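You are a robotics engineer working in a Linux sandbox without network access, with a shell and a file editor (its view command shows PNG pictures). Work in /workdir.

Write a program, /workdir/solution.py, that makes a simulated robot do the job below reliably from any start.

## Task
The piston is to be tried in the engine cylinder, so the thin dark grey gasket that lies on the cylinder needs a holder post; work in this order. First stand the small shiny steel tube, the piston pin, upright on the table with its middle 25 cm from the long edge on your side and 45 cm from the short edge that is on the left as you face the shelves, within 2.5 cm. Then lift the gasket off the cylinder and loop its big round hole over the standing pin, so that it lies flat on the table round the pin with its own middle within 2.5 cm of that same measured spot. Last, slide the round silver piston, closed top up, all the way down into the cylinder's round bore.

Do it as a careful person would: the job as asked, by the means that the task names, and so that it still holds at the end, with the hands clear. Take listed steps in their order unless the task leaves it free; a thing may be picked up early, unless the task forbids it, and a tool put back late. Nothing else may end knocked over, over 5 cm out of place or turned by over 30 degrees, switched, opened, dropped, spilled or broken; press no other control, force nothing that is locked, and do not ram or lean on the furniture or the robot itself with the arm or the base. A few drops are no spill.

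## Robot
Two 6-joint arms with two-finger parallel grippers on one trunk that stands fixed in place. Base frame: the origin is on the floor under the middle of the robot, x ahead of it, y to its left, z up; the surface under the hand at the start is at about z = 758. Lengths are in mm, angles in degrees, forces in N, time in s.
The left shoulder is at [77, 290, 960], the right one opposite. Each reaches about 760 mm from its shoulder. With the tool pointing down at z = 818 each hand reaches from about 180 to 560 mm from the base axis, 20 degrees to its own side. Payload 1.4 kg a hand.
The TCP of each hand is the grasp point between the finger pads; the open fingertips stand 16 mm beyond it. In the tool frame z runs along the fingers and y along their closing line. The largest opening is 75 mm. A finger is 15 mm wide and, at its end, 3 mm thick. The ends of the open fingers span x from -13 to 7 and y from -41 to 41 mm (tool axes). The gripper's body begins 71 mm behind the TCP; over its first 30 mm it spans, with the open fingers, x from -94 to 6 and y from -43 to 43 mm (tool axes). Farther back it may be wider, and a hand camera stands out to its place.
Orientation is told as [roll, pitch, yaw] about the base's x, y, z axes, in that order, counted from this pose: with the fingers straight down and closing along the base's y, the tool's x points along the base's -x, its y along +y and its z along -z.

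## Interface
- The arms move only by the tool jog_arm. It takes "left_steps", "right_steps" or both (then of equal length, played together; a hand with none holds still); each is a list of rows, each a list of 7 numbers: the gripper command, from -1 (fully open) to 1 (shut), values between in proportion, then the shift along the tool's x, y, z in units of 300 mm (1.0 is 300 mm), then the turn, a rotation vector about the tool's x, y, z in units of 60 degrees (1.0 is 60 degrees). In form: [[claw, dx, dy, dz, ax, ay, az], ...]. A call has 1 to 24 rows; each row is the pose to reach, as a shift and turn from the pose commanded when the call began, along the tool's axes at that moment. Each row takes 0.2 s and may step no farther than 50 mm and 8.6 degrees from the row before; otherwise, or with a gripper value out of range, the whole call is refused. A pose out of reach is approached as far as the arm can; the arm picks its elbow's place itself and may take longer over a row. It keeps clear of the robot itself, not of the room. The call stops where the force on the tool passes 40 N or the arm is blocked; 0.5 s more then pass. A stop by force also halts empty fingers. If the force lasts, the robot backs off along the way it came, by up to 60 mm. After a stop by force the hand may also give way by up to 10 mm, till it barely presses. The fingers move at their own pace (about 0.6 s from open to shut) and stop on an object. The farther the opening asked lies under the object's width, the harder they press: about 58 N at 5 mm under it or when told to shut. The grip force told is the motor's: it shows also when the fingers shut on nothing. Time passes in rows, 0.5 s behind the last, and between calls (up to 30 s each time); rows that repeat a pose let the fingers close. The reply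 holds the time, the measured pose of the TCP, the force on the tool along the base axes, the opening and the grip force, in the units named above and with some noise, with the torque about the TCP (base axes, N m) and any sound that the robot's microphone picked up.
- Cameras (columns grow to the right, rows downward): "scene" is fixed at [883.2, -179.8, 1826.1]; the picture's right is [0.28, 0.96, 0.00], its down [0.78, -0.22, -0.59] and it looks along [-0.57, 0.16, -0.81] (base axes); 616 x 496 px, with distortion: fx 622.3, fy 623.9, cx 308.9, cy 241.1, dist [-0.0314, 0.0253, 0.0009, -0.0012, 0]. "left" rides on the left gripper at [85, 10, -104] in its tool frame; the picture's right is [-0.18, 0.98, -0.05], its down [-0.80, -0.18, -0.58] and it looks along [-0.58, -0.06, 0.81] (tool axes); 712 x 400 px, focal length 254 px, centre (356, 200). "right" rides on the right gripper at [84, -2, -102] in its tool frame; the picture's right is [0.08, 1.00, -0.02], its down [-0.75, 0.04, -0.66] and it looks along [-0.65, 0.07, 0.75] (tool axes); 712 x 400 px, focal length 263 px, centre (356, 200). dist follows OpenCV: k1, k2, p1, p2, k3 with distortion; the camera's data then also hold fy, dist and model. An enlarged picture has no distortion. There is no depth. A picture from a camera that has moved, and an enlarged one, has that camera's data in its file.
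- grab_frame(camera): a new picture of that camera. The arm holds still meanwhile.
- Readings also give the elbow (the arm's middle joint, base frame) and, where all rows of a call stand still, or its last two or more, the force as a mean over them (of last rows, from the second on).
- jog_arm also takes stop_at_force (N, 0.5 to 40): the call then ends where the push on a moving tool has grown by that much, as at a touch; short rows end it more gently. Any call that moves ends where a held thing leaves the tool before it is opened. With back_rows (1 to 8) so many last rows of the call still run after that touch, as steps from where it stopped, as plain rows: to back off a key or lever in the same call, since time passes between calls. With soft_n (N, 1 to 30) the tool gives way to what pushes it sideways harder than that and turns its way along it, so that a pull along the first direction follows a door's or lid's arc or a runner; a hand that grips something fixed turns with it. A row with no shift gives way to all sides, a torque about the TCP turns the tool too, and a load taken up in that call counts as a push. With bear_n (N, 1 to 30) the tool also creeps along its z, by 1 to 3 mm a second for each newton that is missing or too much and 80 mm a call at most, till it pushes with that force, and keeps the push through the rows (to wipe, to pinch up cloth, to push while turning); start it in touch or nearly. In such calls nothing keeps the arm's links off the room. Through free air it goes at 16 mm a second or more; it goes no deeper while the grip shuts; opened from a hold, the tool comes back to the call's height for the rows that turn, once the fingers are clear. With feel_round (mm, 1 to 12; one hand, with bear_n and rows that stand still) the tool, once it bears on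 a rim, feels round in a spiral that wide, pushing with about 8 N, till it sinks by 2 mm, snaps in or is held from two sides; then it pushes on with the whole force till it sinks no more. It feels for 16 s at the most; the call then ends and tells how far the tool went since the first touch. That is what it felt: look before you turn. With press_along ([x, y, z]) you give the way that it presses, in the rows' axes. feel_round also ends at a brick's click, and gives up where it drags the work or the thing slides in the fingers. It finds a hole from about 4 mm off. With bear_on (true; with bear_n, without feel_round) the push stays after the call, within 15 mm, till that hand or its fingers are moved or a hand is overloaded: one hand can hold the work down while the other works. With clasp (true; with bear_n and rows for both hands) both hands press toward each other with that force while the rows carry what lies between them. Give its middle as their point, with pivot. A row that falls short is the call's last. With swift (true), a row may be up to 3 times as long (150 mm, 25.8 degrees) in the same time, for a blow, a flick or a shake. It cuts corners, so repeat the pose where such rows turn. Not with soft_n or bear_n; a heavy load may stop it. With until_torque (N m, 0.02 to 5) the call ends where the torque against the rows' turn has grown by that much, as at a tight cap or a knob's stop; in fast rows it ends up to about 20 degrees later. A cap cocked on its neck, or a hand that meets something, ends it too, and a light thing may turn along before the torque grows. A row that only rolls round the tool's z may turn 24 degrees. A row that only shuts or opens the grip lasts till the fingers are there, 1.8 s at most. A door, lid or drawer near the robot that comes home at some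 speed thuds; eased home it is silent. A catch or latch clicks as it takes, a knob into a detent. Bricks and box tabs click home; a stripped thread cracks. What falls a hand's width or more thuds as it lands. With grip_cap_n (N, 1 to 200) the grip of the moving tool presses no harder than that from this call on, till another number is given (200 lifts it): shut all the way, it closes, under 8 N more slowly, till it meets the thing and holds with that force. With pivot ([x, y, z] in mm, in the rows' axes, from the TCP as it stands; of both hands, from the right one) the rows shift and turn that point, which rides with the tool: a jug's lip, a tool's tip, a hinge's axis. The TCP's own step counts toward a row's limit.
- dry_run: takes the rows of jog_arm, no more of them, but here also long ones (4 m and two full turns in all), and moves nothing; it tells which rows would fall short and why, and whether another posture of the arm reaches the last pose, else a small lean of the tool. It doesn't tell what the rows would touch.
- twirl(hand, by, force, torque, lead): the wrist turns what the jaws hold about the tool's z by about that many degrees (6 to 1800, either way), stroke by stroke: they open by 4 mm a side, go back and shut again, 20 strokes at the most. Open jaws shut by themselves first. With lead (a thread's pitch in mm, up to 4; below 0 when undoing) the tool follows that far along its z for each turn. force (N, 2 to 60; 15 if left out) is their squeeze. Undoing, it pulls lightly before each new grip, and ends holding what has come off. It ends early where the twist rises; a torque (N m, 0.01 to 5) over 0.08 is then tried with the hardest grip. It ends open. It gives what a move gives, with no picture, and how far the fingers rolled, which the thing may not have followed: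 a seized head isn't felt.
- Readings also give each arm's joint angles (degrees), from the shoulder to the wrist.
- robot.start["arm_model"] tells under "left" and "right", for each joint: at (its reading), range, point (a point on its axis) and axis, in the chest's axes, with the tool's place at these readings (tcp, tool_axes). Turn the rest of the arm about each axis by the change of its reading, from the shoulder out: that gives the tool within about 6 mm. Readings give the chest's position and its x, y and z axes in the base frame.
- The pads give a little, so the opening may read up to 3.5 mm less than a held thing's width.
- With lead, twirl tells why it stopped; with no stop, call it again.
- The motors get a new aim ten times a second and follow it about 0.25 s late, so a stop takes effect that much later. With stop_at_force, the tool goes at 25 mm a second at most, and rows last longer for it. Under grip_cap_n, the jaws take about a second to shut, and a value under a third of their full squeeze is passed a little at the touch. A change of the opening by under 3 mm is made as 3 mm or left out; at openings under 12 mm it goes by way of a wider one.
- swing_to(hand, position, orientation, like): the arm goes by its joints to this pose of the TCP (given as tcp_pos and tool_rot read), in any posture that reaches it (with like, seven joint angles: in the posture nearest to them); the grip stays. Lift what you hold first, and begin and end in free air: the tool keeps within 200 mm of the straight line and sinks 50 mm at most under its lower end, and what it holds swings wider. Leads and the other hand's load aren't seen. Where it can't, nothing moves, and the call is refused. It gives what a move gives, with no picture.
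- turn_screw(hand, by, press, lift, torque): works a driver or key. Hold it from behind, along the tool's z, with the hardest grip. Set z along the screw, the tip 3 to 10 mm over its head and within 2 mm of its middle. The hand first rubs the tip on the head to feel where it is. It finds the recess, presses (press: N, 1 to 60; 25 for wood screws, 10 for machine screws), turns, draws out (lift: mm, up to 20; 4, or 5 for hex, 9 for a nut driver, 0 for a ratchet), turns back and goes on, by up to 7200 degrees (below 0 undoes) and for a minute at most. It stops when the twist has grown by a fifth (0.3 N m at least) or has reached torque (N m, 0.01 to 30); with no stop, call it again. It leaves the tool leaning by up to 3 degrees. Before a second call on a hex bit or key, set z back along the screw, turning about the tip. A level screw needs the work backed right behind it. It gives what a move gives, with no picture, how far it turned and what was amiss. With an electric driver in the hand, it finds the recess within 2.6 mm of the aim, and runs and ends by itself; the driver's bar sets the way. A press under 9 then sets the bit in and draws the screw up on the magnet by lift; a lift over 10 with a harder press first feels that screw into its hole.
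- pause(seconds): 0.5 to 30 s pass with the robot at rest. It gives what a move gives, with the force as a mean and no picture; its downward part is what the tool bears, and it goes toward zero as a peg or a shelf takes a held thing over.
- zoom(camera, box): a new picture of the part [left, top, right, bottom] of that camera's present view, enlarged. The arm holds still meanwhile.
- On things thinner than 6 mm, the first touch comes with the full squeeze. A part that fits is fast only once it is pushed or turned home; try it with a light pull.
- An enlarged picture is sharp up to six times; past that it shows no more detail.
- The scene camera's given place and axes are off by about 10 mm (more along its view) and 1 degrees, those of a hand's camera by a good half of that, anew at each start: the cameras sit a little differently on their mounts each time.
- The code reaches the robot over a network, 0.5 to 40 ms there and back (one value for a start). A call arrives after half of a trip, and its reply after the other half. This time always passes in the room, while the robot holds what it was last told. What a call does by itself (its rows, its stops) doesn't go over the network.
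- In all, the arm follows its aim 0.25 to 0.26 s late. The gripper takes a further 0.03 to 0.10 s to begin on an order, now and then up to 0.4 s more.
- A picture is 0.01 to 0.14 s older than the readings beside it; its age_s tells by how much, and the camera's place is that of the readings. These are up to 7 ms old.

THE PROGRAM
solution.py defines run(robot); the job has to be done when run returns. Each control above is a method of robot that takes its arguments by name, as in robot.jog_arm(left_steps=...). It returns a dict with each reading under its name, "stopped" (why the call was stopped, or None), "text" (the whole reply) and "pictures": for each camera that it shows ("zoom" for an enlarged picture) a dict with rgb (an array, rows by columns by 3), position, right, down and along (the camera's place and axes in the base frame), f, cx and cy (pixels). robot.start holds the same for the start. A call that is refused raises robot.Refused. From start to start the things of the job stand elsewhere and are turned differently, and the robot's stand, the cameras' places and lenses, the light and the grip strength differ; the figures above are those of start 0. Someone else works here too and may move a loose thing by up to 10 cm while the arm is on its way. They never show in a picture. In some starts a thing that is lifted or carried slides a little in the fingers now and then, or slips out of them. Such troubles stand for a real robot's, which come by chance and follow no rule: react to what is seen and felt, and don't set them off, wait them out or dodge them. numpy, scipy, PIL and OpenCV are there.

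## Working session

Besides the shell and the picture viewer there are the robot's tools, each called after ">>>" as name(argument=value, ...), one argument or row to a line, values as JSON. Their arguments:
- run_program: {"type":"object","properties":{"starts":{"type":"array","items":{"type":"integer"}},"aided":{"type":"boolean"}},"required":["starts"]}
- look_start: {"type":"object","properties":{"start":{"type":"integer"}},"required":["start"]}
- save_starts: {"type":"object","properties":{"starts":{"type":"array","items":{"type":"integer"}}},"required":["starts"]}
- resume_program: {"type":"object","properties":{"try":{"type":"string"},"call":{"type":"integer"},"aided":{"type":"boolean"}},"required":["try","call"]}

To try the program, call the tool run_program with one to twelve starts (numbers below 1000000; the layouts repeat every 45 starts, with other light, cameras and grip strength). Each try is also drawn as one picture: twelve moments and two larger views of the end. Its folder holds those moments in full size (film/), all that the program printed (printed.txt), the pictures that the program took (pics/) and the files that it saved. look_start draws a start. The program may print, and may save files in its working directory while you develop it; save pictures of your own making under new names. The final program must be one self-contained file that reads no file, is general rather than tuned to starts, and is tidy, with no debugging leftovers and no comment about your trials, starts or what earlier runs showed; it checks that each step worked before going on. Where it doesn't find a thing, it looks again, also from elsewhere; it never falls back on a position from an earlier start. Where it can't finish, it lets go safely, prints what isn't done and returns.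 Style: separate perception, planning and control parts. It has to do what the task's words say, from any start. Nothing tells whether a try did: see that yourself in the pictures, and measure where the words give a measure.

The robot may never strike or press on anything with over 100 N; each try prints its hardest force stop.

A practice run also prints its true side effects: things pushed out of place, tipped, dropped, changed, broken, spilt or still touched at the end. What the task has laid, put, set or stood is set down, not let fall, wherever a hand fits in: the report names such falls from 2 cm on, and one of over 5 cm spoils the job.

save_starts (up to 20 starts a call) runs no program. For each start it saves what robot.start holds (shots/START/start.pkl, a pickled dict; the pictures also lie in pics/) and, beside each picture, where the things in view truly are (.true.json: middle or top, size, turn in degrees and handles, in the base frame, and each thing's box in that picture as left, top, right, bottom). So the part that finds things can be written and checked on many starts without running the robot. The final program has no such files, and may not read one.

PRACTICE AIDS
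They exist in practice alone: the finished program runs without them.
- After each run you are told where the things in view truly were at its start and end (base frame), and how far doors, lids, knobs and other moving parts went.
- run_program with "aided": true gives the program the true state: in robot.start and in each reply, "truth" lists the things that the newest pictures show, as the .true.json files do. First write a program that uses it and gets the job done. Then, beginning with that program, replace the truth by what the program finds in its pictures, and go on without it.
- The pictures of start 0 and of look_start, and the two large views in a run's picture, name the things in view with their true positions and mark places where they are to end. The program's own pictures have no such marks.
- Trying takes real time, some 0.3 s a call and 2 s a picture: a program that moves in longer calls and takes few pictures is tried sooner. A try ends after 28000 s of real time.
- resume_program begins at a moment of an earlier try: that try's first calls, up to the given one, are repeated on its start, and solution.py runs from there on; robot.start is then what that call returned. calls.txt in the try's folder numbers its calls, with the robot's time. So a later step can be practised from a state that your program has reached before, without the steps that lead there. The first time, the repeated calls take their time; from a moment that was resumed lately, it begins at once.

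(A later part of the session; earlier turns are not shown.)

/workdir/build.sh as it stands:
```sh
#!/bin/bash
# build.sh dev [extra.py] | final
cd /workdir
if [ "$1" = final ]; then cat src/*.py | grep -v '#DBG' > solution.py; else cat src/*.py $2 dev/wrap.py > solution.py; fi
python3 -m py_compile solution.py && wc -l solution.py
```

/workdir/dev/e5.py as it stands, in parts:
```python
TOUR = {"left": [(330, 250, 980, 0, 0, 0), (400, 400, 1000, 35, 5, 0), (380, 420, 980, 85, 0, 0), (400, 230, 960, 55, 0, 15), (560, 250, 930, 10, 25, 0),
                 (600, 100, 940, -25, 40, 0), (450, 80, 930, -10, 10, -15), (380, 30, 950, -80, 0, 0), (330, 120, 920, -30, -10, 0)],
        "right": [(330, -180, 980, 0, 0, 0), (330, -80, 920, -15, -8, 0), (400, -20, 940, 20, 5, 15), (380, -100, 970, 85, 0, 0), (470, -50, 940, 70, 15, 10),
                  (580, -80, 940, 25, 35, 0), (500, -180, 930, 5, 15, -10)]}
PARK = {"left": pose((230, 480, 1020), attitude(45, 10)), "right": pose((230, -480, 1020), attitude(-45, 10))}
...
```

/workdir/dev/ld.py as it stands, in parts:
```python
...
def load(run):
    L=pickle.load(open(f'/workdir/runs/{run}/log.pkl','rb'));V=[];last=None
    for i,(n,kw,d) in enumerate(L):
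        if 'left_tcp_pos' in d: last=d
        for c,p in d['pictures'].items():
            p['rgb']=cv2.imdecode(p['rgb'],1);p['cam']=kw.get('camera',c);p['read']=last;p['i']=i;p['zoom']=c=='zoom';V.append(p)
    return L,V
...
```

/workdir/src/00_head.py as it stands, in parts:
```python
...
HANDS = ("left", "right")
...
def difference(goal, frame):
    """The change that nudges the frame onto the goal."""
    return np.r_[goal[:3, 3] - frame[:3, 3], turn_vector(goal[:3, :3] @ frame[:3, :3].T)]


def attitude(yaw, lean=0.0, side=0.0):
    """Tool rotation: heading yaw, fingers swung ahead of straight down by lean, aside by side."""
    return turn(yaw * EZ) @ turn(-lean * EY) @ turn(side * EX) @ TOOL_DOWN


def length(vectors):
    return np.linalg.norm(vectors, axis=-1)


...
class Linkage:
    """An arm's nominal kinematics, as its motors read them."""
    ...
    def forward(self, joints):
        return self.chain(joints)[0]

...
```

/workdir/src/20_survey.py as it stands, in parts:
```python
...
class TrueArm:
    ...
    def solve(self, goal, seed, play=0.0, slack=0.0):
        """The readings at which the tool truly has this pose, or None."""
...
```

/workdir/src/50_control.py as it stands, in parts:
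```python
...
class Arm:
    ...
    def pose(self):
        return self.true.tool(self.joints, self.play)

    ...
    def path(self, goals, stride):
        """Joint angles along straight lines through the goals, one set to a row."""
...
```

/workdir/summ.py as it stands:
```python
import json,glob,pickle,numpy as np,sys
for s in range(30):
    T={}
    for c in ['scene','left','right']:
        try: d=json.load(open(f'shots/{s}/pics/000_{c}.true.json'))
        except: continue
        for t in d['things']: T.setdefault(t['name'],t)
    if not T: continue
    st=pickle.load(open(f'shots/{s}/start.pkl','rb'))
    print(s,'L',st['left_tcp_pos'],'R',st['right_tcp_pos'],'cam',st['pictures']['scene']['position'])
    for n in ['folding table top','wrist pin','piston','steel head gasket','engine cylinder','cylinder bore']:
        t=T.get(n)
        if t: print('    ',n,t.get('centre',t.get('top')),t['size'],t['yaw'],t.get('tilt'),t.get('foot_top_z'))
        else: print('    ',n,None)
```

```bash
cd /workdir && cat src/50_control.py && cat dev/e5.py && cat dev/wrap.py && cat mont.py && cat dev/base.py dev/ld.py
```

```text
# ======================================================================================
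# Control
# ======================================================================================

class Arm:
    """Moves one hand to true poses, allowing for the friction and play of its joints."""

    FRICTION_LAG = np.array([0.14, 0.6, 0.42, 0.24, 0.3, 0.28])

    def __init__(self, robot, hand):
        self.robot, self.hand = robot, hand
        self.linkage = Linkage(robot.start, hand)
        self.true = TrueArm(self.linkage, robot.start["pictures"][hand])
        self.joints = self.aim = self.linkage.home
        self.play, self.strain, self.droop = np.zeros((3, 6))
        self.opening = self.asked_opening = MAX_OPENING
        self.force = np.zeros(3)

    @property
    def pose(self):
        return self.true.tool(self.joints, self.play)

    @property
    def position(self):
        return self.pose[:3, 3]

    @property
    def posture(self):
        return Posture(self.joints, self.play, self.opening)

    def play_rows(self, aims, **options):
        """Command a run of joint aims, one to a row, and take in the readings."""
        for first in range(0, len(aims), 24):
            batch = aims[first:first + 24]
            origin = inverse(self.linkage.forward(self.aim))
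            claw = 1 - 2 * self.asked_opening / MAX_OPENING
            steps = [origin @ self.linkage.forward(aim) for aim in batch]
            rows = [np.r_[claw, s[:3, 3] / 300, turn_vector(s[:3, :3]) / 60].tolist() for s in steps]
            try:
                reply = self.robot.jog_arm(**{self.hand + "_steps": rows}, **options)
            except self.robot.Refused as refusal:
                raise Setback(f"a move was refused ({refusal})") from refusal
            self.take_readings(reply, batch)
            if reply["stopped"]:
                self.aim, self.strain = self.joints, np.zeros(6)
                raise Setback(f"the {self.hand} arm stopped ({reply['stopped']})")

    def take_readings(self, reply, aims):
        rotation = Rotation.from_euler("xyz", reply[self.hand + "_tool_rot"], degrees=True)
        read = pose(reply[self.hand + "_tcp_pos"], rotation.as_matrix() @ TOOL_DOWN)
        told = np.array(reply[self.hand + "_joint angles"])[Linkage.JOINTS]
        joints = self.linkage.solve(read, told, slack=20.0)
        joints = told if joints is None else joints
        lag, passing = self.FRICTION_LAG, self.joints
        for aim in aims[:-1]:
            following = np.clip(passing, aim - self.droop - lag, aim - self.droop + lag)
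            self.play = np.clip(self.play + passing - following, -TrueArm.PLAY, TrueArm.PLAY)
            passing = following
        self.play = np.clip(self.play + passing - joints, -TrueArm.PLAY, TrueArm.PLAY)
        moved = joints - self.joints
        self.strain = np.clip(self.strain + aims[-1] - self.aim - np.clip(moved, -0.1, 0.1), -lag, lag)
        if np.abs(moved).max() > 8:
            self.strain = np.clip(aims[-1] - joints - self.droop, -lag, lag)
        self.joints, self.aim = joints, aims[-1]
        self.opening = reply[self.hand + "_width"]
        self.force = np.array(reply[self.hand + "_ft_force"])
        dbg('  ', self.hand[0], reply['time'], self.position, 'lead', self.aim - joints, 'F', self.force, 'w', self.opening, reply[self.hand + '_gripper_force'], reply['stopped'] or '')  #DBG

    def path(self, goals, stride):
        """Joint angles along straight lines through the goals, one set to a row."""
        path, here = [self.joints], self.pose
        for goal in goals:
            change = difference(goal, here)
            count = int(np.ceil(max(length(change[:3]) / stride, length(change[3:]) / 6.5, 1)))
            for i in range(count):
                waypoint = nudged(here, change * (i + 1) / count)
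                path.append(self.true.solve(waypoint, path[-1], self.play, slack=2.0))
                if path[-1] is None:
                    raise Setback(f"the {self.hand} arm cannot reach along its way")
            here = goal
        return path

    def move(self, *goals, stride=35.0, keep_lead=False, rest=1):
        """Go through the poses. Each aim leads its joint by the lag that friction will cause.

        With keep_lead the aims also keep their present lead beyond that, be it from a load or
        from a push.
        """
        path, strain, aims = self.path(goals, stride), self.strain, []
        lead = self.aim - self.joints - strain if keep_lead else self.droop
        for before, joints in zip(path, path[1:]):
            share = np.clip(np.abs(joints - before) / 0.15, 0, 1) ** 2
            strain = strain + share * (0.85 * self.FRICTION_LAG * np.sign(joints - before) - strain)
            aims.append(joints + lead + strain)
        self.play_rows(aims + aims[-1:] * rest)

    def settle(self, goal, within=0.7, tries=6):
        """Correct the pose till the readings put the tool at the goal."""
        for _ in range(tries):
            error = difference(goal, self.pose)
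            dbg('     err', error)  #DBG
            if length(error * [1, 1, 0.7, 1, 1, 0.5]) < within:
                break
            self.move(goal, stride=5.0, keep_lead=True)

    def set_opening(self, opening, squeeze=200.0):
        self.asked_opening = float(np.clip(opening, 0, MAX_OPENING))
        self.play_rows([self.aim] * 3, grip_cap_n=squeeze)


class Cameras:
    """Takes pictures and gives them their true poses."""

    def __init__(self, robot, arms):
        self.robot, self.arms = robot, arms
        self.survey = Survey({hand: arm.true for hand, arm in arms.items()})
        self.wide = robot.start["pictures"]
        self.scene_station = Station("scene", self.wide["scene"])

    def view(self, camera, picture):
        station = self.scene_station
        if camera != "scene":
            station = Station(camera, picture, self.arms[camera].posture)
            self.survey.place(station)
        view = View(station, picture)
        if camera != "scene":
            arm = self.arms[camera]
            for hull in gripper_hulls(arm.opening):
                view.hide(carry(station.pose @ arm.true.tool_in_camera, hull), 3)
        return view

    def look(self, camera):
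        return self.view(camera, self.robot.grab_frame(camera=camera)["pictures"][camera])

    def close_up(self, camera, centre, radius):
        """An enlarged picture of the ball with this centre and radius, as far as it is in view."""
        wide = self.wide[camera]
        frame = self.scene_station.pose
        if camera != "scene":
            frame = self.arms[camera].true.camera(self.arms[camera].posture)[0]
        x, y, depth = carry(inverse(frame), centre)
        size, scale = np.array(wide["rgb"].shape[1::-1]), wide["f"] / max(depth, 1)
        half = size / 2 * np.clip(2 * radius * scale / size[1], 1 / 6, 1)
        middle = np.clip([wide["cx"] + x * scale, wide["cy"] + y * scale], half, size - half)
        box = np.r_[middle - half, middle + half].round().astype(int).tolist()
        return self.view(camera, self.robot.zoom(camera=camera, box=box)["pictures"]["zoom"])


TOUR = {"left": [(330, 250, 980, 0, 0, 0), (400, 400, 1000, 35, 5, 0), (380, 420, 980, 85, 0, 0), (400, 230, 960, 55, 0, 15), (560, 250, 930, 10, 25, 0),
                 (600, 100, 940, -25, 40, 0), (450, 80, 930, -10, 10, -15), (380, 30, 950, -80, 0, 0), (330, 120, 920, -30, -10, 0)],
        "right": [(330, -180, 980, 0, 0, 0), (330, -80, 920, -15, -8, 0), (400, -20, 940, 20, 5, 15), (380, -100, 970, 85, 0, 0), (470, -50, 940, 70, 15, 10),
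                  (580, -80, 940, 25, 35, 0), (500, -180, 930, 5, 15, -10)]}
PARK = {"left": pose((230, 480, 1020), attitude(45, 10)), "right": pose((230, -480, 1020), attitude(-45, 10))}
def survey(robot):
    arms = {h: Arm(robot, h) for h in HANDS}; cams = Cameras(robot, arms)
    for h in HANDS:
        p = robot.start["pictures"][h]
        arms[h].true.tool_in_camera = find_fingers([View(Station(h, p), p)], arms[h].true.stated_mount)
    arms["right"].move(PARK["right"])
    for h in HANDS:
        for x, y, z, *a in TOUR[h]:
            arms[h].move(pose((x, y, z), attitude(*a)), rest=2)
            cams.survey.add(cams.look(h), True)
        arms[h].move(shifted(pose((350, 250 if h == 'left' else -250, 1020), attitude(0, 10)), 0), PARK[h])
    cams.survey.add(cams.look("scene"), True)
    cams.survey.polish()
    S = cams.survey
    dbg('inliers', [(int(sum(v[1] for k, v in S.stats.items() if i in k)), sum(v[0] for k, v in S.stats.items() if i in k)) for i in range(len(S.views))])
    for h in HANDS: dbg(arms[h].true.errors)
    dbg(np.array([v.station.own_error for v in S.views]))
    return arms, cams
def run(robot):
    arms, cams = survey(robot)
    T = {t['name']: t for t in robot.start['truth']}; dz = TABLE_Z - T['piston']['foot_top_z'][0]
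    top = lambda n: np.r_[T[n]['centre'][:2], T[n]['foot_top_z'][1] + dz]
    cams.close_up('scene', top('engine cylinder'), 90); cams.close_up('scene', top('piston'), 50); cams.close_up('scene', top('wrist pin'), 50)
    a = arms['right']
    for n, r, yaw, lean, off in (('engine cylinder', 70, 20, 0, (10, 0, 70)), ('engine cylinder', 70, 70, 10, (-20, -40, 50)), ('piston', 45, 60, 0, (0, 0, 70)), ('piston', 45, 60, 30, (-20, -30, 70))):
        a.move(pose(top(n) + off, attitude(yaw, lean)), rest=2); a.settle(pose(top(n) + off, attitude(yaw, lean)))
        cams.survey.add(cams.look('right'), False); cams.close_up('right', top(n), r)


# ---- development wrapper ----
import pickle as _pickle, time as _time, traceback as _tb
np.set_printoptions(precision=2, suppress=True, linewidth=220)
_N = [0]
def dbg(*a):
    with open('dbg.txt', 'a') as f: print(_N[0], *[round(float(x), 2) if isinstance(x, (float, np.floating)) else x for x in a], file=f)
class _Rec:
    def __init__(s, r):
        s._r = r; s.start = r.start; s.Refused = r.Refused; s.log = []; s._rec('start', {}, r.start)
    def _rec(s, name, kw, r):
        d = {k: v for k, v in r.items() if k not in ('pictures', 'text')}
        d['pictures'] = {c: {k: v for k, v in p.items() if k != 'rgb'} for c, p in r.get('pictures', {}).items()}
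        if 'truth' in r and d['pictures']:
            T = {t['name'][-6:]: (t['centre'], t['yaw'], t['tilt']) for t in r['truth'] if t['name'] in ('wrist pin', 'piston', 'steel head gasket', 'engine cylinder')}
            new = {k: v for k, v in T.items() if s.__dict__.setdefault('T', {}).get(k) != v}
            if new: dbg('TRUTH', new); s.T.update(new)
        for k in d:
            if 'sound' in k or 'hear' in k: dbg('SOUND', k, d[k])
        s.log.append((name, kw, d))
    def __getattr__(s, name):
        def f(**kw):
            r = getattr(s._r, name)(**kw); _N[0] += 1; s._rec(name, kw, r); return r
        return f
_run = run
def run(robot):
    rec = _Rec(robot); t0 = _time.time()
    try: _run(rec)
    except Exception: dbg(_tb.format_exc()); raise
    finally: _pickle.dump(rec.log, open('log.pkl', 'wb')); dbg('real', _time.time() - t0, 'cpu', _time.process_time())
import sys,cv2,numpy as np
def mont(files,out,cols=3,scale=1.0,labels=None):
    ims=[]
    for i,f in enumerate(files):
        im=cv2.imread(f) if isinstance(f,str) else f.copy()
        if im is None: continue
        if scale!=1: im=cv2.resize(im,None,fx=scale,fy=scale,interpolation=cv2.INTER_AREA)
        lab=labels[i] if labels else (f[-40:] if isinstance(f,str) else str(i))
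        cv2.putText(im,lab,(5,15),cv2.FONT_HERSHEY_SIMPLEX,0.45,(0,255,255),1)
        ims.append(im)
    h=max(i.shape[0] for i in ims);w=max(i.shape[1] for i in ims)
    rows=(len(ims)+cols-1)//cols
    M=np.zeros((rows*h,cols*w,3),np.uint8)
    for k,im in enumerate(ims):
        M[k//cols*h:k//cols*h+im.shape[0],k%cols*w:k%cols*w+im.shape[1]]=im
    cv2.imwrite(out,M)
if __name__=='__main__':
    mont(sys.argv[4:],sys.argv[1],int(sys.argv[2]),float(sys.argv[3]))
import numpy as np, cv2, pickle, time
from scipy.spatial.transform import Rotation as Rot
from scipy.optimize import least_squares
np.set_printoptions(precision=1,suppress=True,linewidth=170)
DOWN=np.diag([-1.,1,-1])
def toolR(rpy): return Rot.from_euler('xyz',rpy,degrees=True).as_matrix()@DOWN
def rpy_of(R): return Rot.from_matrix(R@DOWN).as_euler('xyz',degrees=True)
def rv(v): return Rot.from_rotvec(np.radians(v)).as_matrix()
def rvec(R): return np.degrees(Rot.from_matrix(R).as_rotvec())
def orient(yaw,lean=0,side=0): return rv([0,0,yaw])@rv([0,-lean,0])@rv([side,0,0])@DOWN
BASE={'left':np.array([60.,300]),'right':np.array([60.,-300])}
def radial(h,p): d=np.array(p[:2])-BASE[h]; return np.degrees(np.arctan2(d[1],d[0]))
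def say(*a):
    with open('dbg.txt','a') as f: print(*a,file=f)
class Bot:
    def __init__(s,robot):
        s.r=robot;s.last=robot.start;s.log=[]
        s.cmd={h:(np.array(s.last[h+'_tcp_pos']),toolR(s.last[h+'_tool_rot'])) for h in BASE}
        s.claw={h:-1. for h in BASE}
        s.rec('start',{},robot.start)
    def rec(s,name,kw,r):
        d={k:v for k,v in r.items() if k!='pictures'}
        d['pictures']={c:{k:(v if k!='rgb' else cv2.imencode('.png',v)[1]) for k,v in p.items()} for c,p in r.get('pictures',{}).items()}
        s.log.append((name,kw,d))
    def save(s): pickle.dump(s.log,open('log.pkl','wb'))
    def call(s,name,**kw):
        r=getattr(s.r,name)(**kw)
        if 'left_tcp_pos' in r: s.last=r
        s.rec(name,kw,r);return r
    def pose(s,h): return np.array(s.last[h+'_tcp_pos']),toolR(s.last[h+'_tool_rot'])
    def move(s,h,p=None,R=None,claw=None,step=35,hold=0,**kw):
        p0,R0=s.cmd[h];p=p0 if p is None else np.array(p,float);R=R0 if R is None else R
        if claw is not None: s.claw[h]=claw
        d=R0.T@(p-p0);a=rvec(R0.T@R)
        n=int(max(1,np.ceil(np.linalg.norm(d)/step),np.ceil(np.linalg.norm(a)/7)))
        if n+hold>24:
            s.move(h,(p+p0)/2,R0@rv(a/2),step=step);return s.move(h,p,R,step=step,hold=hold,**kw)
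        rows=[[s.claw[h],*(d*min(k/n,1)/300),*(a*min(k/n,1)/60)] for k in range(1,n+1+hold)]
        r=s.call('jog_arm',**{h+'_steps':[[float(x) for x in w] for w in rows]},**kw)
        s.cmd[h]=(p,R)
        q,Q=s.pose(h)
        say(len(s.log)-1,h[0],'t',r['time'],'cmd',p,'err',q-p,rvec(Q@R.T),'F',r[h+'_ft_force'],'w',r[h+'_width'],r[h+'_gripper_force'],r['stopped'] or '')
        return r
def project(p,X):
    c=(np.atleast_2d(X)-p['position'])@np.array([p['right'],p['down'],p['along']]).T
    return c[:,:2]/c[:,2:]*p['f']+[p['cx'],p['cy']]
def zoom_at(b,cam,pic,X,half):
    u=project(pic,X)[0];d=(np.array(X)-pic['position'])@pic['along'];H,W=pic['rgb'].shape[:2]
    hy=half*pic['f']/d;hx=hy*W/H
    u=np.clip(u,[hx,hy],[W-hx,H-hy])
    return b.call('zoom',camera=cam,box=[int(u[0]-hx),int(u[1]-hy),int(u[0]+hx),int(u[1]+hy)])
KEEP=[0,1,3,4,5,6]
class Kin:
    def __init__(s,start,h):
        m=start['arm_model'][h];c=np.array(start['chest position'])
        s.q0=np.array(m['at'])[KEEP];s.lim=np.array(m['range'])[KEEP]
        s.pt=np.array(m['point'])[KEEP]+c;s.ax=np.array(m['axis'])[KEEP];s.ax/=np.linalg.norm(s.ax,axis=1)[:,None]
        s.tcp=np.array(m['tcp'])+c;s.R=Rot.from_matrix(np.array(m['tool_axes']).T).as_matrix()
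    def fk(s,q,full=False):
        Rs=Rot.from_rotvec(s.ax*np.radians(q-s.q0)[:,None]).as_matrix()
        R=np.eye(3);t=np.zeros(3);P=[];A=[]
        for i in range(6):
            P.append(R@s.pt[i]+t);A.append(R@s.ax[i])
            t=t+R@(s.pt[i]-Rs[i]@s.pt[i]);R=R@Rs[i]
        if full: return R@s.tcp+t,R@s.R,np.array(P),np.array(A)
        return R@s.tcp+t,R@s.R
    def ik(s,p,R,q=None,clip=True):
        q=s.q0.copy() if q is None else np.array(q,float)
        lo=s.lim[:,0]+2;lo[2]=20;hi=s.lim[:,1]-2
        for _ in range(60):
            x,X,P,A=s.fk(q,True)
            e=np.r_[p-x,200*np.radians(rvec(R@X.T))]
            if np.linalg.norm(e)<0.01: return q
            J=np.vstack([np.cross(A,x-P).T,200*A.T])
            d=np.degrees(np.linalg.solve(J.T@J+10*np.eye(6),J.T@e))
            q=q+d*min(1,20/abs(d).max())
            if clip:q=np.clip(q,lo,hi)
        return None
import sys;sys.path.insert(0,'/workdir/dev');sys.path.insert(0,'/workdir')
from base import *
from mont import mont
def load(run):
    L=pickle.load(open(f'/workdir/runs/{run}/log.pkl','rb'));V=[];last=None
    for i,(n,kw,d) in enumerate(L):
        if 'left_tcp_pos' in d: last=d
        for c,p in d['pictures'].items():
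            p['rgb']=cv2.imdecode(p['rgb'],1);p['cam']=kw.get('camera',c);p['read']=last;p['i']=i;p['zoom']=c=='zoom';V.append(p)
    return L,V
def truth(d): return {t['name']:t for t in d['truth']}
def ortho(p,z,x0=100,x1=900,y0=-500,y1=700,res=2):
    X,Y=np.meshgrid(np.arange(x0,x1,res),np.arange(y0,y1,res),indexing='ij')
    c=(np.dstack([X,Y,np.full(X.shape,z)])-p['position'])@np.array([p['right'],p['down'],p['along']]).T
    u=(c[...,:2]/np.maximum(c[...,2:],1e-3)*p['f']+[p['cx'],p['cy']]).astype(np.float32)
    return cv2.remap(p['rgb'],u[...,0],u[...,1],cv2.INTER_LINEAR)
import glob
def lastrun(k=-1): return sorted(glob.glob('/workdir/runs/*'))[k].split('/')[-1]
def plane(p,O,U,W,u0,u1,w0,w1,res,grid=10):
    a,b=np.meshgrid(np.arange(u0,u1,res),np.arange(w0,w1,res))
    c=(O+a[...,None]*U+b[...,None]*W-p['position'])@np.array([p['right'],p['down'],p['along']]).T
    u=(c[...,:2]/np.maximum(c[...,2:],1e-3)*p['f']+[p['cx']-.5,p['cy']-.5]).astype(np.float32)
    im=cv2.remap(p['rgb'],u[...,0],u[...,1],cv2.INTER_CUBIC)[...,::-1].copy()
    im=(255*(im/255.)**.7).astype(np.uint8)
    if grid:
        o=im.copy()
        for g in range(int(np.ceil(u0/grid))*grid,u1,grid): x=int(round((g-u0)/res));cv2.line(o,(x,0),(x,9999),(0,255,0));cv2.putText(im,str(g),(x+1,im.shape[0]-4),0,.35,(0,255,255))
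        for g in range(int(np.ceil(w0/grid))*grid,w1,grid): x=int(round((g-w0)/res));cv2.line(o,(0,x),(9999,x),(0,255,0));cv2.putText(im,str(g),(1,x-1),0,.35,(0,255,255))
        im=cv2.addWeighted(im,.75,o,.25,0)
    return im
```

```bash
cd /workdir && python3 summ.py | head -40; cat shots/0/pics/000_scene.true.json | head -c 2500; echo; head -50 runs/007_start0/dbg.txt
```

```text
0 L [303.8, 133.3, 962.6] R [345.4, -190.3, 962.2] cam [ 883.2 -179.8 1826.1]
     folding table top [580.0, -342.0, 758.0] [1770.0, 870.0] -92.0 None None
     wrist pin [491.0, 84.0, 782.0] [15.0, 14.0, 49.0] 175.0 0 [757.0, 806.0]
     piston [257.0, -20.0, 776.0] [64.0, 64.0, 38.0] -75.0 0 [758.0, 795.0]
     steel head gasket [354.0, -162.0, 825.0] [135.0, 103.0, 1.0] -92.0 0 [824.0, 826.0]
     engine cylinder [354.0, -150.0, 791.0] [154.0, 104.0, 67.0] -92.0 0 [757.0, 824.0]
     cylinder bore [355.0, -147.0, 758.0] [64.0, 64.0] -104.0 None None
1 L [257.7, 470.8, 992.0] R [319.0, -96.5, 969.8] cam [ 817.4  552.3 1401. ]
     folding table top [652.0, -284.0, 767.0] [1770.0, 870.0] -89.0 None None
     wrist pin [534.0, 172.0, 790.0] [15.0, 14.0, 47.0] 7.0 0 [767.0, 813.0]
     piston [221.0, -44.0, 787.0] [68.0, 68.0, 41.0] 81.0 0 [767.0, 807.0]
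     steel head gasket [414.0, -117.0, 839.0] [132.0, 101.0, 1.0] -89.0 0 [838.0, 839.0]
     engine cylinder [414.0, -105.0, 802.0] [165.0, 111.0, 71.0] -89.0 0 [767.0, 838.0]
     cylinder bore [414.0, -102.0, 767.0] [69.0, 69.0] -101.0 None None
2 L [221.7, 504.8, 967.3] R [269.6, -35.4, 969.0] cam [ 488.9  798.7 1469. ]
     folding table top [640.0, -211.0, 767.0] [1770.0, 870.0] -87.0 None None
     wrist pin [601.0, 271.0, 789.0] [14.0, 13.0, 44.0] -133.0 0 [767.0, 812.0]
     piston [270.0, 47.0, 786.0] [64.0, 64.0, 38.0] 162.0 0 [767.0, 806.0]
     steel head gasket [495.0, -17.0, 835.0] [128.0, 99.0, 1.0] -87.0 0 [835.0, 836.0]
     engine cylinder [495.0, -5.0, 801.0] [155.0, 105.0, 67.0] -87.0 0 [767.0, 835.0]
     cylinder bore [494.0, -2.0, 768.0] [64.0, 64.0] -99.0 None None
3 L [270.3, 449.8, 1019.2] R [303.9, -133.3, 966.5] cam [ 539.4  656.7 1583.4]
     folding table top [656.0, -358.0, 764.0] [1770.0, 870.0] -95.0 None None
     wrist pin [568.0, 140.0, 788.0] [14.0, 14.0, 46.0] 146.0 0 [764.0, 811.0]
     piston [274.0, -42.0, 783.0] [63.0, 63.0, 37.0] 51.0 0 [764.0, 802.0]
     steel head gasket [499.0, -175.0, 831.0] [131.0, 101.0, 1.0] -95.0 0 [830.0, 832.0]
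     engine cylinder [500.0, -163.0, 797.0] [152.0, 103.0, 66.0] -95.0 0 [764.0, 830.0]
     cylinder bore [500.0, -160.0, 765.0] [63.0, 63.0] -107.0 None None
4 L [272.3, 452.0, 956.3] R [307.8, -127.3, 958.1] cam [  15.4  711.5 1827.2]
     folding table top [610.0, -339.0, 754.0] [1770.0, 870.0] -96.0 None None
     wrist pin [728.0, 71.0, 777.0] [14.0, 13.0, 47.0] 168.0 0 [754.0, 801.0]
     piston [408.0, -41.0, 775.0] [70.0, 70.0, 42.0] 124.0 0 [754.0, 795.0]
     steel head gasket [570.0, -163.0, 828.0] [127.0, 98.0, 1.0] -96.0 0 [827.0, 828.0]
     engine cylinder [572.0, -152.0, 790.0] [169.0, 114.0, 73.0] -96.0 0 [754.0, 827.0]
     cylinder bore [572.0, -148.0, 754.0] [70.0, 70.0] -108.0 None None
5 L [320.4, 91.8, 966.5] R [297.7, -150.3, 992.4] cam [ 878.    91.  1521.8]
     folding table top [665.0, -264.0, 761.0] [1770.0, 870.0] -89.0 None None
     wrist pin [633.0, 35.0, 786.0] [16.0, 15.0, 50.0] -96.0 0 [761.0, 811.0]
     piston [433.0, -142.0, 781.0] [67.0, 67.0, 40.0] 64.0 0 [761.0, 801.0]
     steel head gasket [607.0, -97.0, 832.0] [135.0, 103.0, 1.0] -89.0 0 [831.0, 833.0]
{"time_s": 0.0, "things": [{"name": "wrist pin", "centre": [491.0, 84.0, 782.0], "size": [15.0, 14.0, 49.0], "yaw": 175.0, "tilt": 0, "foot_top_z": [757.0, 806.0], "box": [383, 370, 395, 389]}, {"name": "folding table top", "top": [580.0, -342.0, 758.0], "size": [1770.0, 870.0], "yaw": -92.0}, {"name": "steel head gasket", "centre": [354.0, -162.0, 825.0], "size": [135.0, 103.0, 1.0], "yaw": -92.0, "tilt": 0, "foot_top_z": [824.0, 826.0], "box": [194, 308, 272, 364]}, {"name": "piston", "centre": [257.0, -20.0, 776.0], "size": [64.0, 64.0, 38.0], "yaw": -75.0, "tilt": 0, "foot_top_z": [758.0, 795.0], "box": [281, 267, 314, 305]}, {"name": "cylinder bore", "top": [355.0, -147.0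, 758.0], "size": [64.0, 64.0], "yaw": -104.0}, {"name": "engine cylinder", "centre": [354.0, -150.0, 791.0], "size": [154.0, 104.0, 67.0], "yaw": -92.0, "tilt": 0, "foot_top_z": [757.0, 824.0], "box": [197, 312, 284, 379]}, {"name": "head nut", "centre": [587.0, 10.0, 762.0], "size": [19.0, 17.0, 8.0], "yaw": 36.0, "tilt": 0, "foot_top_z": [757.0, 766.0], "box": [359, 441, 370, 454]}, {"name": "head nut", "centre": [630.0, -42.0, 762.0], "size": [19.0, 17.0, 8.0], "yaw": -28.0, "tilt": 0, "foot_top_z": [757.0, 766.0], "box": [337, 475, 349, 488]}, {"name": "short socket", "centre": [522.0, -466.0, 771.0], "size": [25.0, 23.0, 28.0], "yaw": -119.0, "tilt": 0, "foot_top_z": [757.0, 785.0], "box": [61, 475, 82, 495]}, {"name": "can lid", "centre": [615.0, -467.0, 940.0], "size": [67.0, 66.0, 42.0], "yaw": -17.0, "tilt": 0, "foot_top_z": [919.0, 961.0], "box": [18, 491, 53, 499]}, {"name": "head nut", "centre": [623.0, 18.0, 762.0], "size": [19.0, 17.0, 8.0], "yaw": -30.0, "tilt": 0, "foot_top_z": [757.0, 766.0], "box": [371, 460, 382, 474]}, {"name": "parts cleaner can", "centre": [615.0, -467.0, 847.0], "size": [66.0, 66.0, 180.0], "yaw": -17.0, "tilt": 0, "foot_top_z": [757.0, 937.0]}, {"name": "spark plug", "centre": [663.0, 301.0, 833.0], "size": [17.0, 15.0, 53.0], "yaw": -102.0, "tilt": 0, "foot_top_z": [806.0, 859.0], "box": [545, 424, 563, 441]}, {"name": "steel rule", "centre": [519.0, -522.0, 759.0], "size": [182.0, 17.0, 2.0], "yaw": 180.0, "tilt": 0, "foot_top_z": [757.0, 760.0], "box": [32, 438, 44, 492]}, {"name": "cylinder head", "centre": [659.0, 285.0, 791.0], "size": [131.0, 129.0, 67.0], "yaw": -102.0, "tilt": 0, "foot_top_z": [757.0, 825.0], "box": [491, 402, 585, 484]}, {"name": "head nut", "centre": [677.0, 16.0, 762.0], "size": [19.0, 17.0, 8.0], "yaw":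 -128.0, "t
0 TRUTH {'st pin': ([491.0, 84.0, 782.0], 175.0, 0), 'gasket': ([354.0, -162.0, 825.0], -92.0, 0), 'piston': ([257.0, -20.0, 776.0], -75.0, 0), 'linder': ([354.0, -150.0, 791.0], -92.0, 0)}
0 fingers [ 1.99  0.23 -2.14 -0.25 -0.06  0.28] [1.]
0 fingers [ 2.5   6.58 -8.74  0.09  0.03  0.02] [0.99]
1    r 3.0 [ 230.04 -479.35 1017.87] lead [-0.32  0.36 -0.75  0.4  -0.33 -0.26] F [-3.5  3.6 -4.5] w 75.0 0.0 
2    l 4.7 [330.   250.46 980.1 ] lead [-0.   -0.02 -0.41  0.28 -0.02  0.06] F [1.2 0.4 0.4] w 75.0 0.2 
4    l 6.9 [399.5  399.86 998.33] lead [-0.09  0.68 -1.01  0.64  0.39  0.18] F [-3.9 -1.8 -1.5] w 75.0 0.1 
6    l 9.6 [379.67 419.53 978.95] lead [-0.16 -0.61  0.21  0.2  -0.19  0.22] F [3.5 2.3 0. ] w 75.0 0.0 
7 Traceback (most recent call last):
  File "solution.py", line 826, in run
    try: _run(rec)
         ~~~~^^^^^
  File "solution.py", line 790, in run
    arms, cams = survey(robot)
                 ~~~~~~^^^^^^^
  File "solution.py", line 779, in survey
    arms[h].move(pose((x, y, z), attitude(*a)), rest=2)
    ~~~~~~~~~~~~^^^^^^^^^^^^^^^^^^^^^^^^^^^^^^^^^^^^^^^
  File "solution.py", line 706, in move
    path, strain, aims = self.path(goals, stride), self.strain, []
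                         ~~~~~~~~~^^^^^^^^^^^^^^^
  File "solution.py", line 696, in path
    raise Setback(f"the {self.hand} arm cannot reach along its way")
<run_path>.Setback: the left arm cannot reach along its way

7 real 12.97 cpu 1.27
```

View /workdir/start0/pics/000_scene.png

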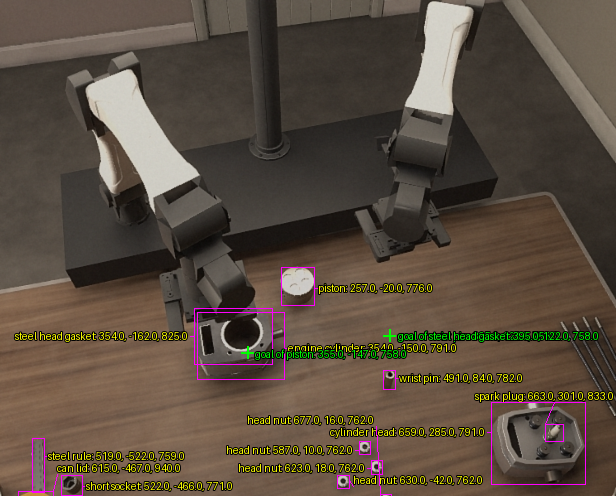

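```bash
cd /workdir && python3 - <<'E'
import re
s=open('src/50_control.py').read()
s=s.replace('''        """Command a run of joint aims, one to a row, and take in the readings."""
        for first''','''        """Command a run of joint aims, a row or more to each, and take in the readings."""
        aims = [aim for start, end in zip([self.aim] + aims, aims) for aim in self.split(start, end)]
        for first''')
s=s.replace('''    def take_readings(self''','''    def split(self, start, end):
        """The aims that lead from one to the next in steps that a row can take."""
        change = difference(self.linkage.forward(end), self.linkage.forward(start))
        count = int(np.ceil(max(length(change[:3]) / 46, length(change[3:]) / 8, 1)))
        return np.linspace(start, end, count + 1)[1:]

    def take_readings(self''')
open('src/50_control.py','w').write(s)
E
cat > dev/t.py <<'E'
import sys,pickle,glob
sys.path.insert(0,'/workdir')
exec(''.join(open(f).read() for f in sorted(glob.glob('/workdir/src/*.py'))))
def dbg(*a): pass
np.set_printoptions(precision=1,suppress=True,linewidth=200)
exec(open('/workdir/dev/e5.py').read())
st=pickle.load(open('shots/0/start.pkl','rb'))
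for h in HANDS:
    L=Linkage(st,h); print(L.low,L.high)
    for x,y,z,*a in TOUR[h]:
        print(h,x,y,z,a,L.solve(pose((x,y,z),attitude(*a)),L.home,slack=30))
    print(L.solve(PARK[h],L.home))
E
python3 dev/t.py
```

```text
[-145.  -85.   22.  -85.    5. -115.] [170. 115. 172.  85. 175. 115.]
left 330 250 980 [0, 0, 0] [ 9.  10.  93.8 76.3 90.   9. ]
left 400 400 1000 [35, 5, 0] [-17.8  24.   70.2  81.   91.5  17.1]
left 380 420 980 [85, 0, 0] [-26.8  20.1  80.8  79.   90.   58.2]
left 400 230 960 [55, 0, 15] [ 8.3 34.7 65.6 93.2 96.7 64.1]
left 560 250 930 [10, 25, 0] [ 6.7 40.4 62.1 53.4 97.  15.2]
left 600 100 940 [-25, 40, 0] [19.6 44.  59.3 36.9 86.6 -4.1]
left 450 80 930 [-10, 10, -15] [23.6 37.6 66.5 62.7 77.8 13.7]
left 380 30 950 [-80, 0, 0] [ 43.7  44.4  50.   85.7  90.  -36.3]
left 330 120 920 [-30, -10, 0] [33.  31.9 79.8 78.2 89.5  3. ]
[-46.6  -4.3  98.7  75.6  89.7  -1.5]
[-145.  -85.   22.  -85.    5. -115.] [170. 115. 172.  85. 175. 115.]
right 330 -180 980 [0, 0, 0] [20.9 14.  88.9 77.1 90.  20.9]
right 330 -80 920 [-15, -8, 0] [31.2 29.2 83.3 73.1 84.2 45.9]
right 400 -20 940 [20, 5, 15] [33.1 41.5 58.  72.2 76.5 13.4]
right 380 -100 970 [85, 0, 0] [ 37.   30.5  68.1  81.4  90.  -48. ]
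right 470 -50 940 [70, 15, 10] None
right 580 -80 940 [25, 35, 0] [22.7 46.5 52.7 45.8 88.7 -1.9]
right 500 -180 930 [5, 15, -10] [ 18.8  41.4  59.3  67.1 103.3  13.7]
[-46.6  -4.3  98.7  75.6  89.7  -1.5]
```

```bash
cd /workdir && sed -i 's/(400, 230, 960, 55, 0, 15)/(400, 230, 960, 55, 5, -15)/; s/(470, -50, 940, 70, 15, 10)/(450, -70, 940, 70, 15, -10)/; s/(380, 30, 950, -80, 0, 0)/(360, 40, 940, -80, 5, 0)/' dev/e5.py && python3 dev/t.py && ./build.sh dev dev/e5.py
```

```text
[-145.  -85.   22.  -85.    5. -115.] [170. 115. 172.  85. 175. 115.]
left 330 250 980 [0, 0, 0] [ 9.  10.  93.8 76.3 90.   9. ]
left 400 400 1000 [35, 5, 0] [-17.8  24.   70.2  81.   91.5  17.1]
left 380 420 980 [85, 0, 0] [-26.8  20.1  80.8  79.   90.   58.2]
left 400 230 960 [55, 5, -15] [  3.7   7.  102.9  54.7  86.4  58.5]
left 560 250 930 [10, 25, 0] [ 6.7 40.4 62.1 53.4 97.  15.2]
left 600 100 940 [-25, 40, 0] [19.6 44.  59.3 36.9 86.6 -4.1]
left 450 80 930 [-10, 10, -15] [23.6 37.6 66.5 62.7 77.8 13.7]
left 360 40 940 [-80, 5, 0] [ 43.4  32.7  70.8  72.5  87.  -36.5]
left 330 120 920 [-30, -10, 0] [33.  31.9 79.8 78.2 89.5  3. ]
[-46.6  -4.3  98.7  75.6  89.7  -1.5]
[-145.  -85.   22.  -85.    5. -115.] [170. 115. 172.  85. 175. 115.]
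right 330 -180 980 [0, 0, 0] [20.9 14.  88.9 77.1 90.  20.9]
right 330 -80 920 [-15, -8, 0] [31.2 29.2 83.3 73.1 84.2 45.9]
right 400 -20 940 [20, 5, 15] [33.1 41.5 58.  72.2 76.5 13.4]
right 380 -100 970 [85, 0, 0] [ 37.   30.5  68.1  81.4  90.  -48. ]
right 450 -70 940 [70, 15, -10] [ 33.5  32.   72.6  57.4  89.3 -35.1]
right 580 -80 940 [25, 35, 0] [22.7 46.5 52.7 45.8 88.7 -1.9]
right 500 -180 930 [5, 15, -10] [ 18.8  41.4  59.3  67.1 103.3  13.7]
[-46.6  -4.3  98.7  75.6  89.7  -1.5]
835 solution.py
```

>>> run_program(
  starts=[0,18,9],
  aided=true,
)

```text
start 0: the program ran to its end; ended at 75 s after 55 calls; force stops 0; side effects: none; picture: runs/008_start0/film.png
truly, at the start (base frame, mm): wrist pin middle [491.0, 84.0, 782.0], turned 175.0 degrees; folding table top top [580.0, -342.0, 758.0], turned -92.0 degrees; steel head gasket middle [354.0, -162.0, 825.0], turned -92.0 degrees; piston middle [257.0, -20.0, 776.0], turned -75.0 degrees; cylinder bore top [355.0, -147.0, 758.0], turned -104.0 degrees; engine cylinder middle [354.0, -150.0, 791.0], turned -92.0 degrees; head nut middle [587.0, 10.0, 762.0], turned 36.0 degrees; head nut middle [630.0, -42.0, 762.0], turned -28.0 degrees; short socket middle [522.0, -466.0, 771.0], turned -119.0 degrees; can lid middle [615.0, -467.0, 940.0], turned -17.0 degrees; head nut middle [623.0, 18.0, 762.0], turned -30.0 degrees; parts cleaner can middle [615.0, -467.0, 847.0], turned -17.0 degrees; spark plug middle [663.0, 301.0, 833.0], turned -102.0 degrees; steel rule middle [519.0, -522.0, 759.0], turned 180.0 degrees; cylinder head middle [659.0, 285.0, 791.0], turned -102.0 degrees; head nut middle [677.0, 16.0, 762.0], turned -128.0 degrees
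truly, at the end (base frame, mm): wrist pin middle [491.0, 84.0, 782.0], turned 175.0 degrees; steel head gasket middle [354.0, -162.0, 825.0], turned -92.0 degrees; piston middle [257.0, -20.0, 776.0], turned -75.0 degrees; engine cylinder middle [354.0, -150.0, 791.0], turned -92.0 degrees; head nut middle [587.0, 10.0, 762.0], turned 36.0 degrees; head nut middle [623.0, 18.0, 762.0], turned -30.0 degrees; head nut middle [630.0, -42.0, 762.0], turned -28.0 degrees; cylinder stud middle [556.0, 451.0, 761.0], turned -89.0 degrees; cylinder stud middle [558.0, 491.0, 761.0], turned -93.0 degrees; cylinder stud middle [563.0, 471.0, 761.0], turned -91.0 degrees; cylinder stud middle [565.0, 511.0, 761.0], turned -95.0 degrees
truly, parts that move: small torque wrench setting grip turns from 0 (shut) to 270 (open) degrees: 0 at the start, 0 to 0 on the way, 0 at the end

start 18: the program ran to its end; ended at 81 s after 60 calls; force stops 0; side effects: none; picture: runs/008_start18/film.png
truly, at the start (base frame, mm): wrist pin middle [549.0, 2.0, 774.0], turned 68.0 degrees; folding table top top [637.0, -247.0, 751.0], turned -86.0 degrees; steel head gasket middle [409.0, -90.0, 823.0], turned -86.0 degrees; piston middle [287.0, -17.0, 771.0], turned -113.0 degrees; engine cylinder middle [408.0, -79.0, 786.0], turned -86.0 degrees; head nut middle [611.0, 63.0, 755.0], turned -45.0 degrees; head nut middle [633.0, 116.0, 755.0], turned -33.0 degrees; spark plug middle [646.0, 377.0, 832.0], turned -44.0 degrees; cylinder head middle [657.0, 365.0, 787.0], turned -44.0 degrees; head nut middle [698.0, 91.0, 759.0], turned -63.0 degrees; short socket middle [582.0, -376.0, 765.0], turned -50.0 degrees; cylinder stud middle [530.0, 541.0,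 755.0], turned -83.0 degrees; nut dish middle [761.0, 185.0, 772.0], turned -74.0 degrees
truly, at the end (base frame, mm): wrist pin middle [549.0, 2.0, 774.0], turned 68.0 degrees; steel head gasket middle [409.0, -90.0, 823.0], turned -86.0 degrees; piston middle [287.0, -17.0, 771.0], turned -113.0 degrees; engine cylinder middle [408.0, -79.0, 786.0], turned -86.0 degrees; head nut middle [611.0, 63.0, 755.0], turned -45.0 degrees; cylinder stud middle [530.0, 541.0, 755.0], turned -83.0 degrees; cylinder stud middle [527.0, 580.0, 755.0], turned -87.0 degrees; cylinder stud middle [535.0, 561.0, 755.0], turned -85.0 degrees; cylinder stud middle [532.0, 598.0, 755.0], turned -89.0 degrees; head nut middle [633.0, 116.0, 755.0], turned -33.0 degrees; head nut middle [683.0, 13.0, 755.0], turned -73.0 degrees; spark plug middle [646.0, 377.0, 832.0], turned -44.0 degrees
truly, parts that move: small torque wrench setting grip turns from 0 (shut) to 270 (open) degrees: 0 at the start, 0 to 0 on the way, 0 at the end

start 9: the program crashed; ended at 61 s after 39 calls; force stops 0; side effects: none; picture: runs/008_start9/film.png
truly, at the start (base frame, mm): wrist pin middle [518.0, 128.0, 784.0], turned -164.0 degrees; folding table top top [625.0, -284.0, 761.0], turned -94.0 degrees; steel head gasket middle [451.0, -101.0, 834.0], turned -94.0 degrees; piston middle [273.0, -184.0, 781.0], turned -97.0 degrees; cylinder bore top [452.0, -86.0, 761.0], turned -106.0 degrees; engine cylinder middle [451.0, -90.0, 797.0], turned -94.0 degrees; cylinder stud middle [624.0, 511.0, 764.0], turned -91.0 degrees; cylinder stud middle [626.0, 548.0, 764.0], turned -95.0 degrees; cylinder stud middle [631.0, 530.0, 764.0], turned -93.0 degrees; cylinder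 stud middle [634.0, 567.0, 764.0], turned -97.0 degrees
truly, at the end (base frame, mm): wrist pin middle [518.0, 128.0, 784.0], turned -164.0 degrees; folding table top top [625.0, -284.0, 761.0], turned -94.0 degrees; steel head gasket middle [451.0, -101.0, 834.0], turned -94.0 degrees; piston middle [273.0, -184.0, 781.0], turned -97.0 degrees; steel rule middle [517.0, -414.0, 762.0], turned -137.0 degrees; small torque wrench setting grip middle [489.0, -662.0, 778.0], turned to 0.0 degrees (shut 0.0, open 270.0); short socket middle [550.0, -431.0, 775.0], turned -140.0 degrees; can lid middle [655.0, -411.0, 943.0], turned -19.0 degrees; small ratchet middle [599.0, -506.0, 771.0], turned -165.0 degrees
truly, parts that move: small torque wrench setting grip turns from 0 (shut) to 270 (open) degrees: 0 at the start, 0 to 0 on the way, 0 at the end
Traceback (most recent call last):
  File "solution.py", line 833, in run
    try: _run(rec)
         ~~~~^^^^^
  File "solution.py", line 803, in run
    a.move(pose(top(n) + off, attitude(yaw, lean)), rest=2); a.settle(pose(top(n) + off, attitude(yaw, lean)))
    ~~~~~~^^^^^^^^^^^^^^^^^^^^^^^^^^^^^^^^^^^^^^^^^^^^^^^^^
  File "solution.py", line 713, in move
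    path, strain, aims = self.path(goals, stride), self.strain, []
                         ~~~~~~~~~^^^^^^^^^^^^^^^
  File "solution.py", line 703, in path
    raise Setback(f"the {self.hand} arm cannot reach along its way")
<run_path>.Setback: the right arm cannot reach along its way
```

```bash
cd /workdir && grep -v '^[0-9]*    [lr] ' runs/008_start0/dbg.txt; grep -v '^[0-9]*    [lr] ' runs/008_start18/dbg.txt | grep -v '^ \[' ; ls runs/008_start0/pics | grep png | tr '\n' ' '
```

```text
0 TRUTH {'st pin': ([491.0, 84.0, 782.0], 175.0, 0), 'gasket': ([354.0, -162.0, 825.0], -92.0, 0), 'piston': ([257.0, -20.0, 776.0], -75.0, 0), 'linder': ([354.0, -150.0, 791.0], -92.0, 0)}
0 fingers [ 1.99  0.23 -2.14 -0.25 -0.06  0.28] [1.]
0 fingers [ 2.5   6.58 -8.74  0.09  0.03  0.02] [0.99]
36 inliers [(543, 563), (213, 227), (128, 133), (402, 406), (182, 194), (111, 119), (421, 470), (290, 326), (333, 349), (332, 368), (332, 361), (525, 558), (353, 407), (322, 332), (179, 181), (167, 169), (253, 395)]
36 [-0.76  0.29  1.76  0.12 -1.09 -0.53 -0.    0.15  0.35 -2.22 -0.87  2.9   0.    0.04  0.01  0.43  0.58 -0.   -3.36 -0.11  1.16  0.01 -0.07 -0.12]
36 [ 0.94  0.1  -0.19  0.27 -1.24  0.12 -0.    0.25 -0.19  0.07  2.7  -0.1   0.    0.05  0.09  0.34  0.55  0.   -3.64 -6.73  7.9  -0.29 -0.27  0.19]
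36 [[ -0.22   0.39  -0.07   0.04  -0.    -0.02]
 [  0.04  -0.08  -0.07   0.02   0.01   0.01]
 [  0.26  -0.15   0.02   0.04   0.05  -0.11]
 [ -0.13  -0.16   0.32  -0.07  -0.02   0.  ]
 [ -0.12   0.08   0.36  -0.18   0.04   0.05]
 [  0.15   0.48   0.13  -0.01  -0.03   0.05]
 [  0.39  -0.11  -0.1    0.11  -0.08  -0.  ]
 [ -0.15  -0.07  -0.33   0.04   0.11   0.11]
 [ -0.22  -0.39  -0.26  -0.04  -0.03  -0.13]
 [  0.14   0.11   0.09  -0.12   0.03   0.03]
 [ -0.13  -0.02   0.09   0.04  -0.12  -0.05]
 [  0.05  -0.62   0.52   0.    -0.02  -0.12]
 [  0.24  -0.48  -0.42  -0.03  -0.05  -0.14]
 [ -0.31   0.9    0.18  -0.02  -0.03   0.18]
 [  0.23   0.1   -0.13  -0.02  -0.03   0.01]
 [ -0.22  -0.    -0.33   0.09   0.15   0.04]
 [ -2.81  -6.29 -10.43   0.22  -0.29  -0.01]]
40      err [-0.51  1.76  1.1   0.09  0.15  0.31]
41      err [ 0.31  0.65  0.29  0.2  -0.17 -0.01]
42      err [ 0.03 -0.17  0.4   0.07 -0.08 -0.07]
45      err [ 0.68 -0.95  0.33  0.18 -0.16 -0.23]
46      err [ 0.23  0.2   0.33  0.12 -0.11 -0.11]
49      err [-0.36  1.61  0.99 -0.08 -0.01  0.02]
50      err [-0.3  -0.16 -0.38 -0.05  0.03 -0.04]
53      err [ 0.41  0.35 -0.16  0.22  0.06  0.02]
55 real 100.23 cpu 15.39
0 TRUTH {'st pin': ([549.0, 2.0, 774.0], 68.0, 0), 'gasket': ([409.0, -90.0, 823.0], -86.0, 0), 'piston': ([287.0, -17.0, 771.0], -113.0, 0), 'linder': ([408.0, -79.0, 786.0], -86.0, 0)}
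0 fingers [-0.91  3.39 10.22  0.24  0.11  0.02] [1.]
0 fingers [ 0.87 -2.02 -0.42  0.07 -0.21 -0.15] [1.]
36 inliers [(454, 485), (309, 325), (165, 175), (434, 454), (109, 132), (102, 103), (346, 354), (266, 288), (347, 371), (331, 347), (335, 349), (313, 318), (218, 230), (231, 232), (169, 177), (133, 135), (306, 339)]
36 [  3.63   4.28   4.28  -0.12  -0.55   0.75  -0.     1.32  -1.32   6.6    1.77   2.38   0.    -0.01   0.02   0.86   0.26   0.     1.74  -3.95 -12.48  -0.33  -0.32  -0.01]
36 [-3.64 -5.87  9.05  0.14 -1.7   1.4   0.    0.3  -0.38 -0.04 -0.71  5.27  0.    0.06  0.06  0.32  0.54  0.   -2.57  1.97  2.28  0.06  0.4   0.13]
36 [[-0.53 -0.31 -0.12  0.03 -0.1  -0.14]
40      err [ 1.66  2.07 -1.76  0.09  0.14  0.56]
41      err [-1.45 -0.32  1.18  0.08  0.13 -0.04]
42      err [ 0.22 -0.21  0.49  0.03 -0.21 -0.23]
45      err [ 1.22 -0.93  0.08  0.12 -0.21 -0.2 ]
46      err [ 0.32  0.19  0.07  0.11 -0.13 -0.28]
49      err [-0.67 -1.78 -0.18 -0.23 -0.1   0.11]
50      err [-1.06 -0.93 -0.46 -0.03  0.1   0.09]
51      err [-0.13  0.3   1.33  0.13 -0.03  0.1 ]
52      err [ 0.39  1.06  0.95  0.36 -0.21  0.02]
53      err [ 0.19  1.    1.55  0.21 -0.09 -0.12]
54      err [-0.01  0.14  0.72  0.04 -0.01  0.19]
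57      err [ 0.54 -0.53  0.91  0.06  0.02 -0.16]
58      err [ 0.36 -0.03  0.1  -0.1   0.   -0.1 ]
60 real 104.62 cpu 15.27
000_left.png 000_right.png 000_scene.png 003_left.png 006_left.png 008_left.png 011_left.png 013_left.png 016_left.png 018_left.png 021_left.png 023_left.png 027_right.png 030_right.png 032_right.png 035_right.png 037_right.png 040_right.png 042_right.png 045_scene.png 046_zoom.png 047_zoom.png 048_zoom.png 053_right.png 054_zoom.png 058_right.png 059_zoom.png 062_right.png 063_zoom.png 066_right.png 067_zoom.png 
```

```bash
cd /workdir && python3 mont.py v/a.png 2 1 runs/008_start0/pics/{054,059,063,067}_zoom.png $(ls runs/008_start18/pics/*zoom.png | tail -4); python3 mont.py v/b.png 3 1 runs/008_start0/pics/{046,047,048}_zoom.png $(ls runs/008_start18/pics/*zoom.png | head -3)
```

```text
(no output)
```

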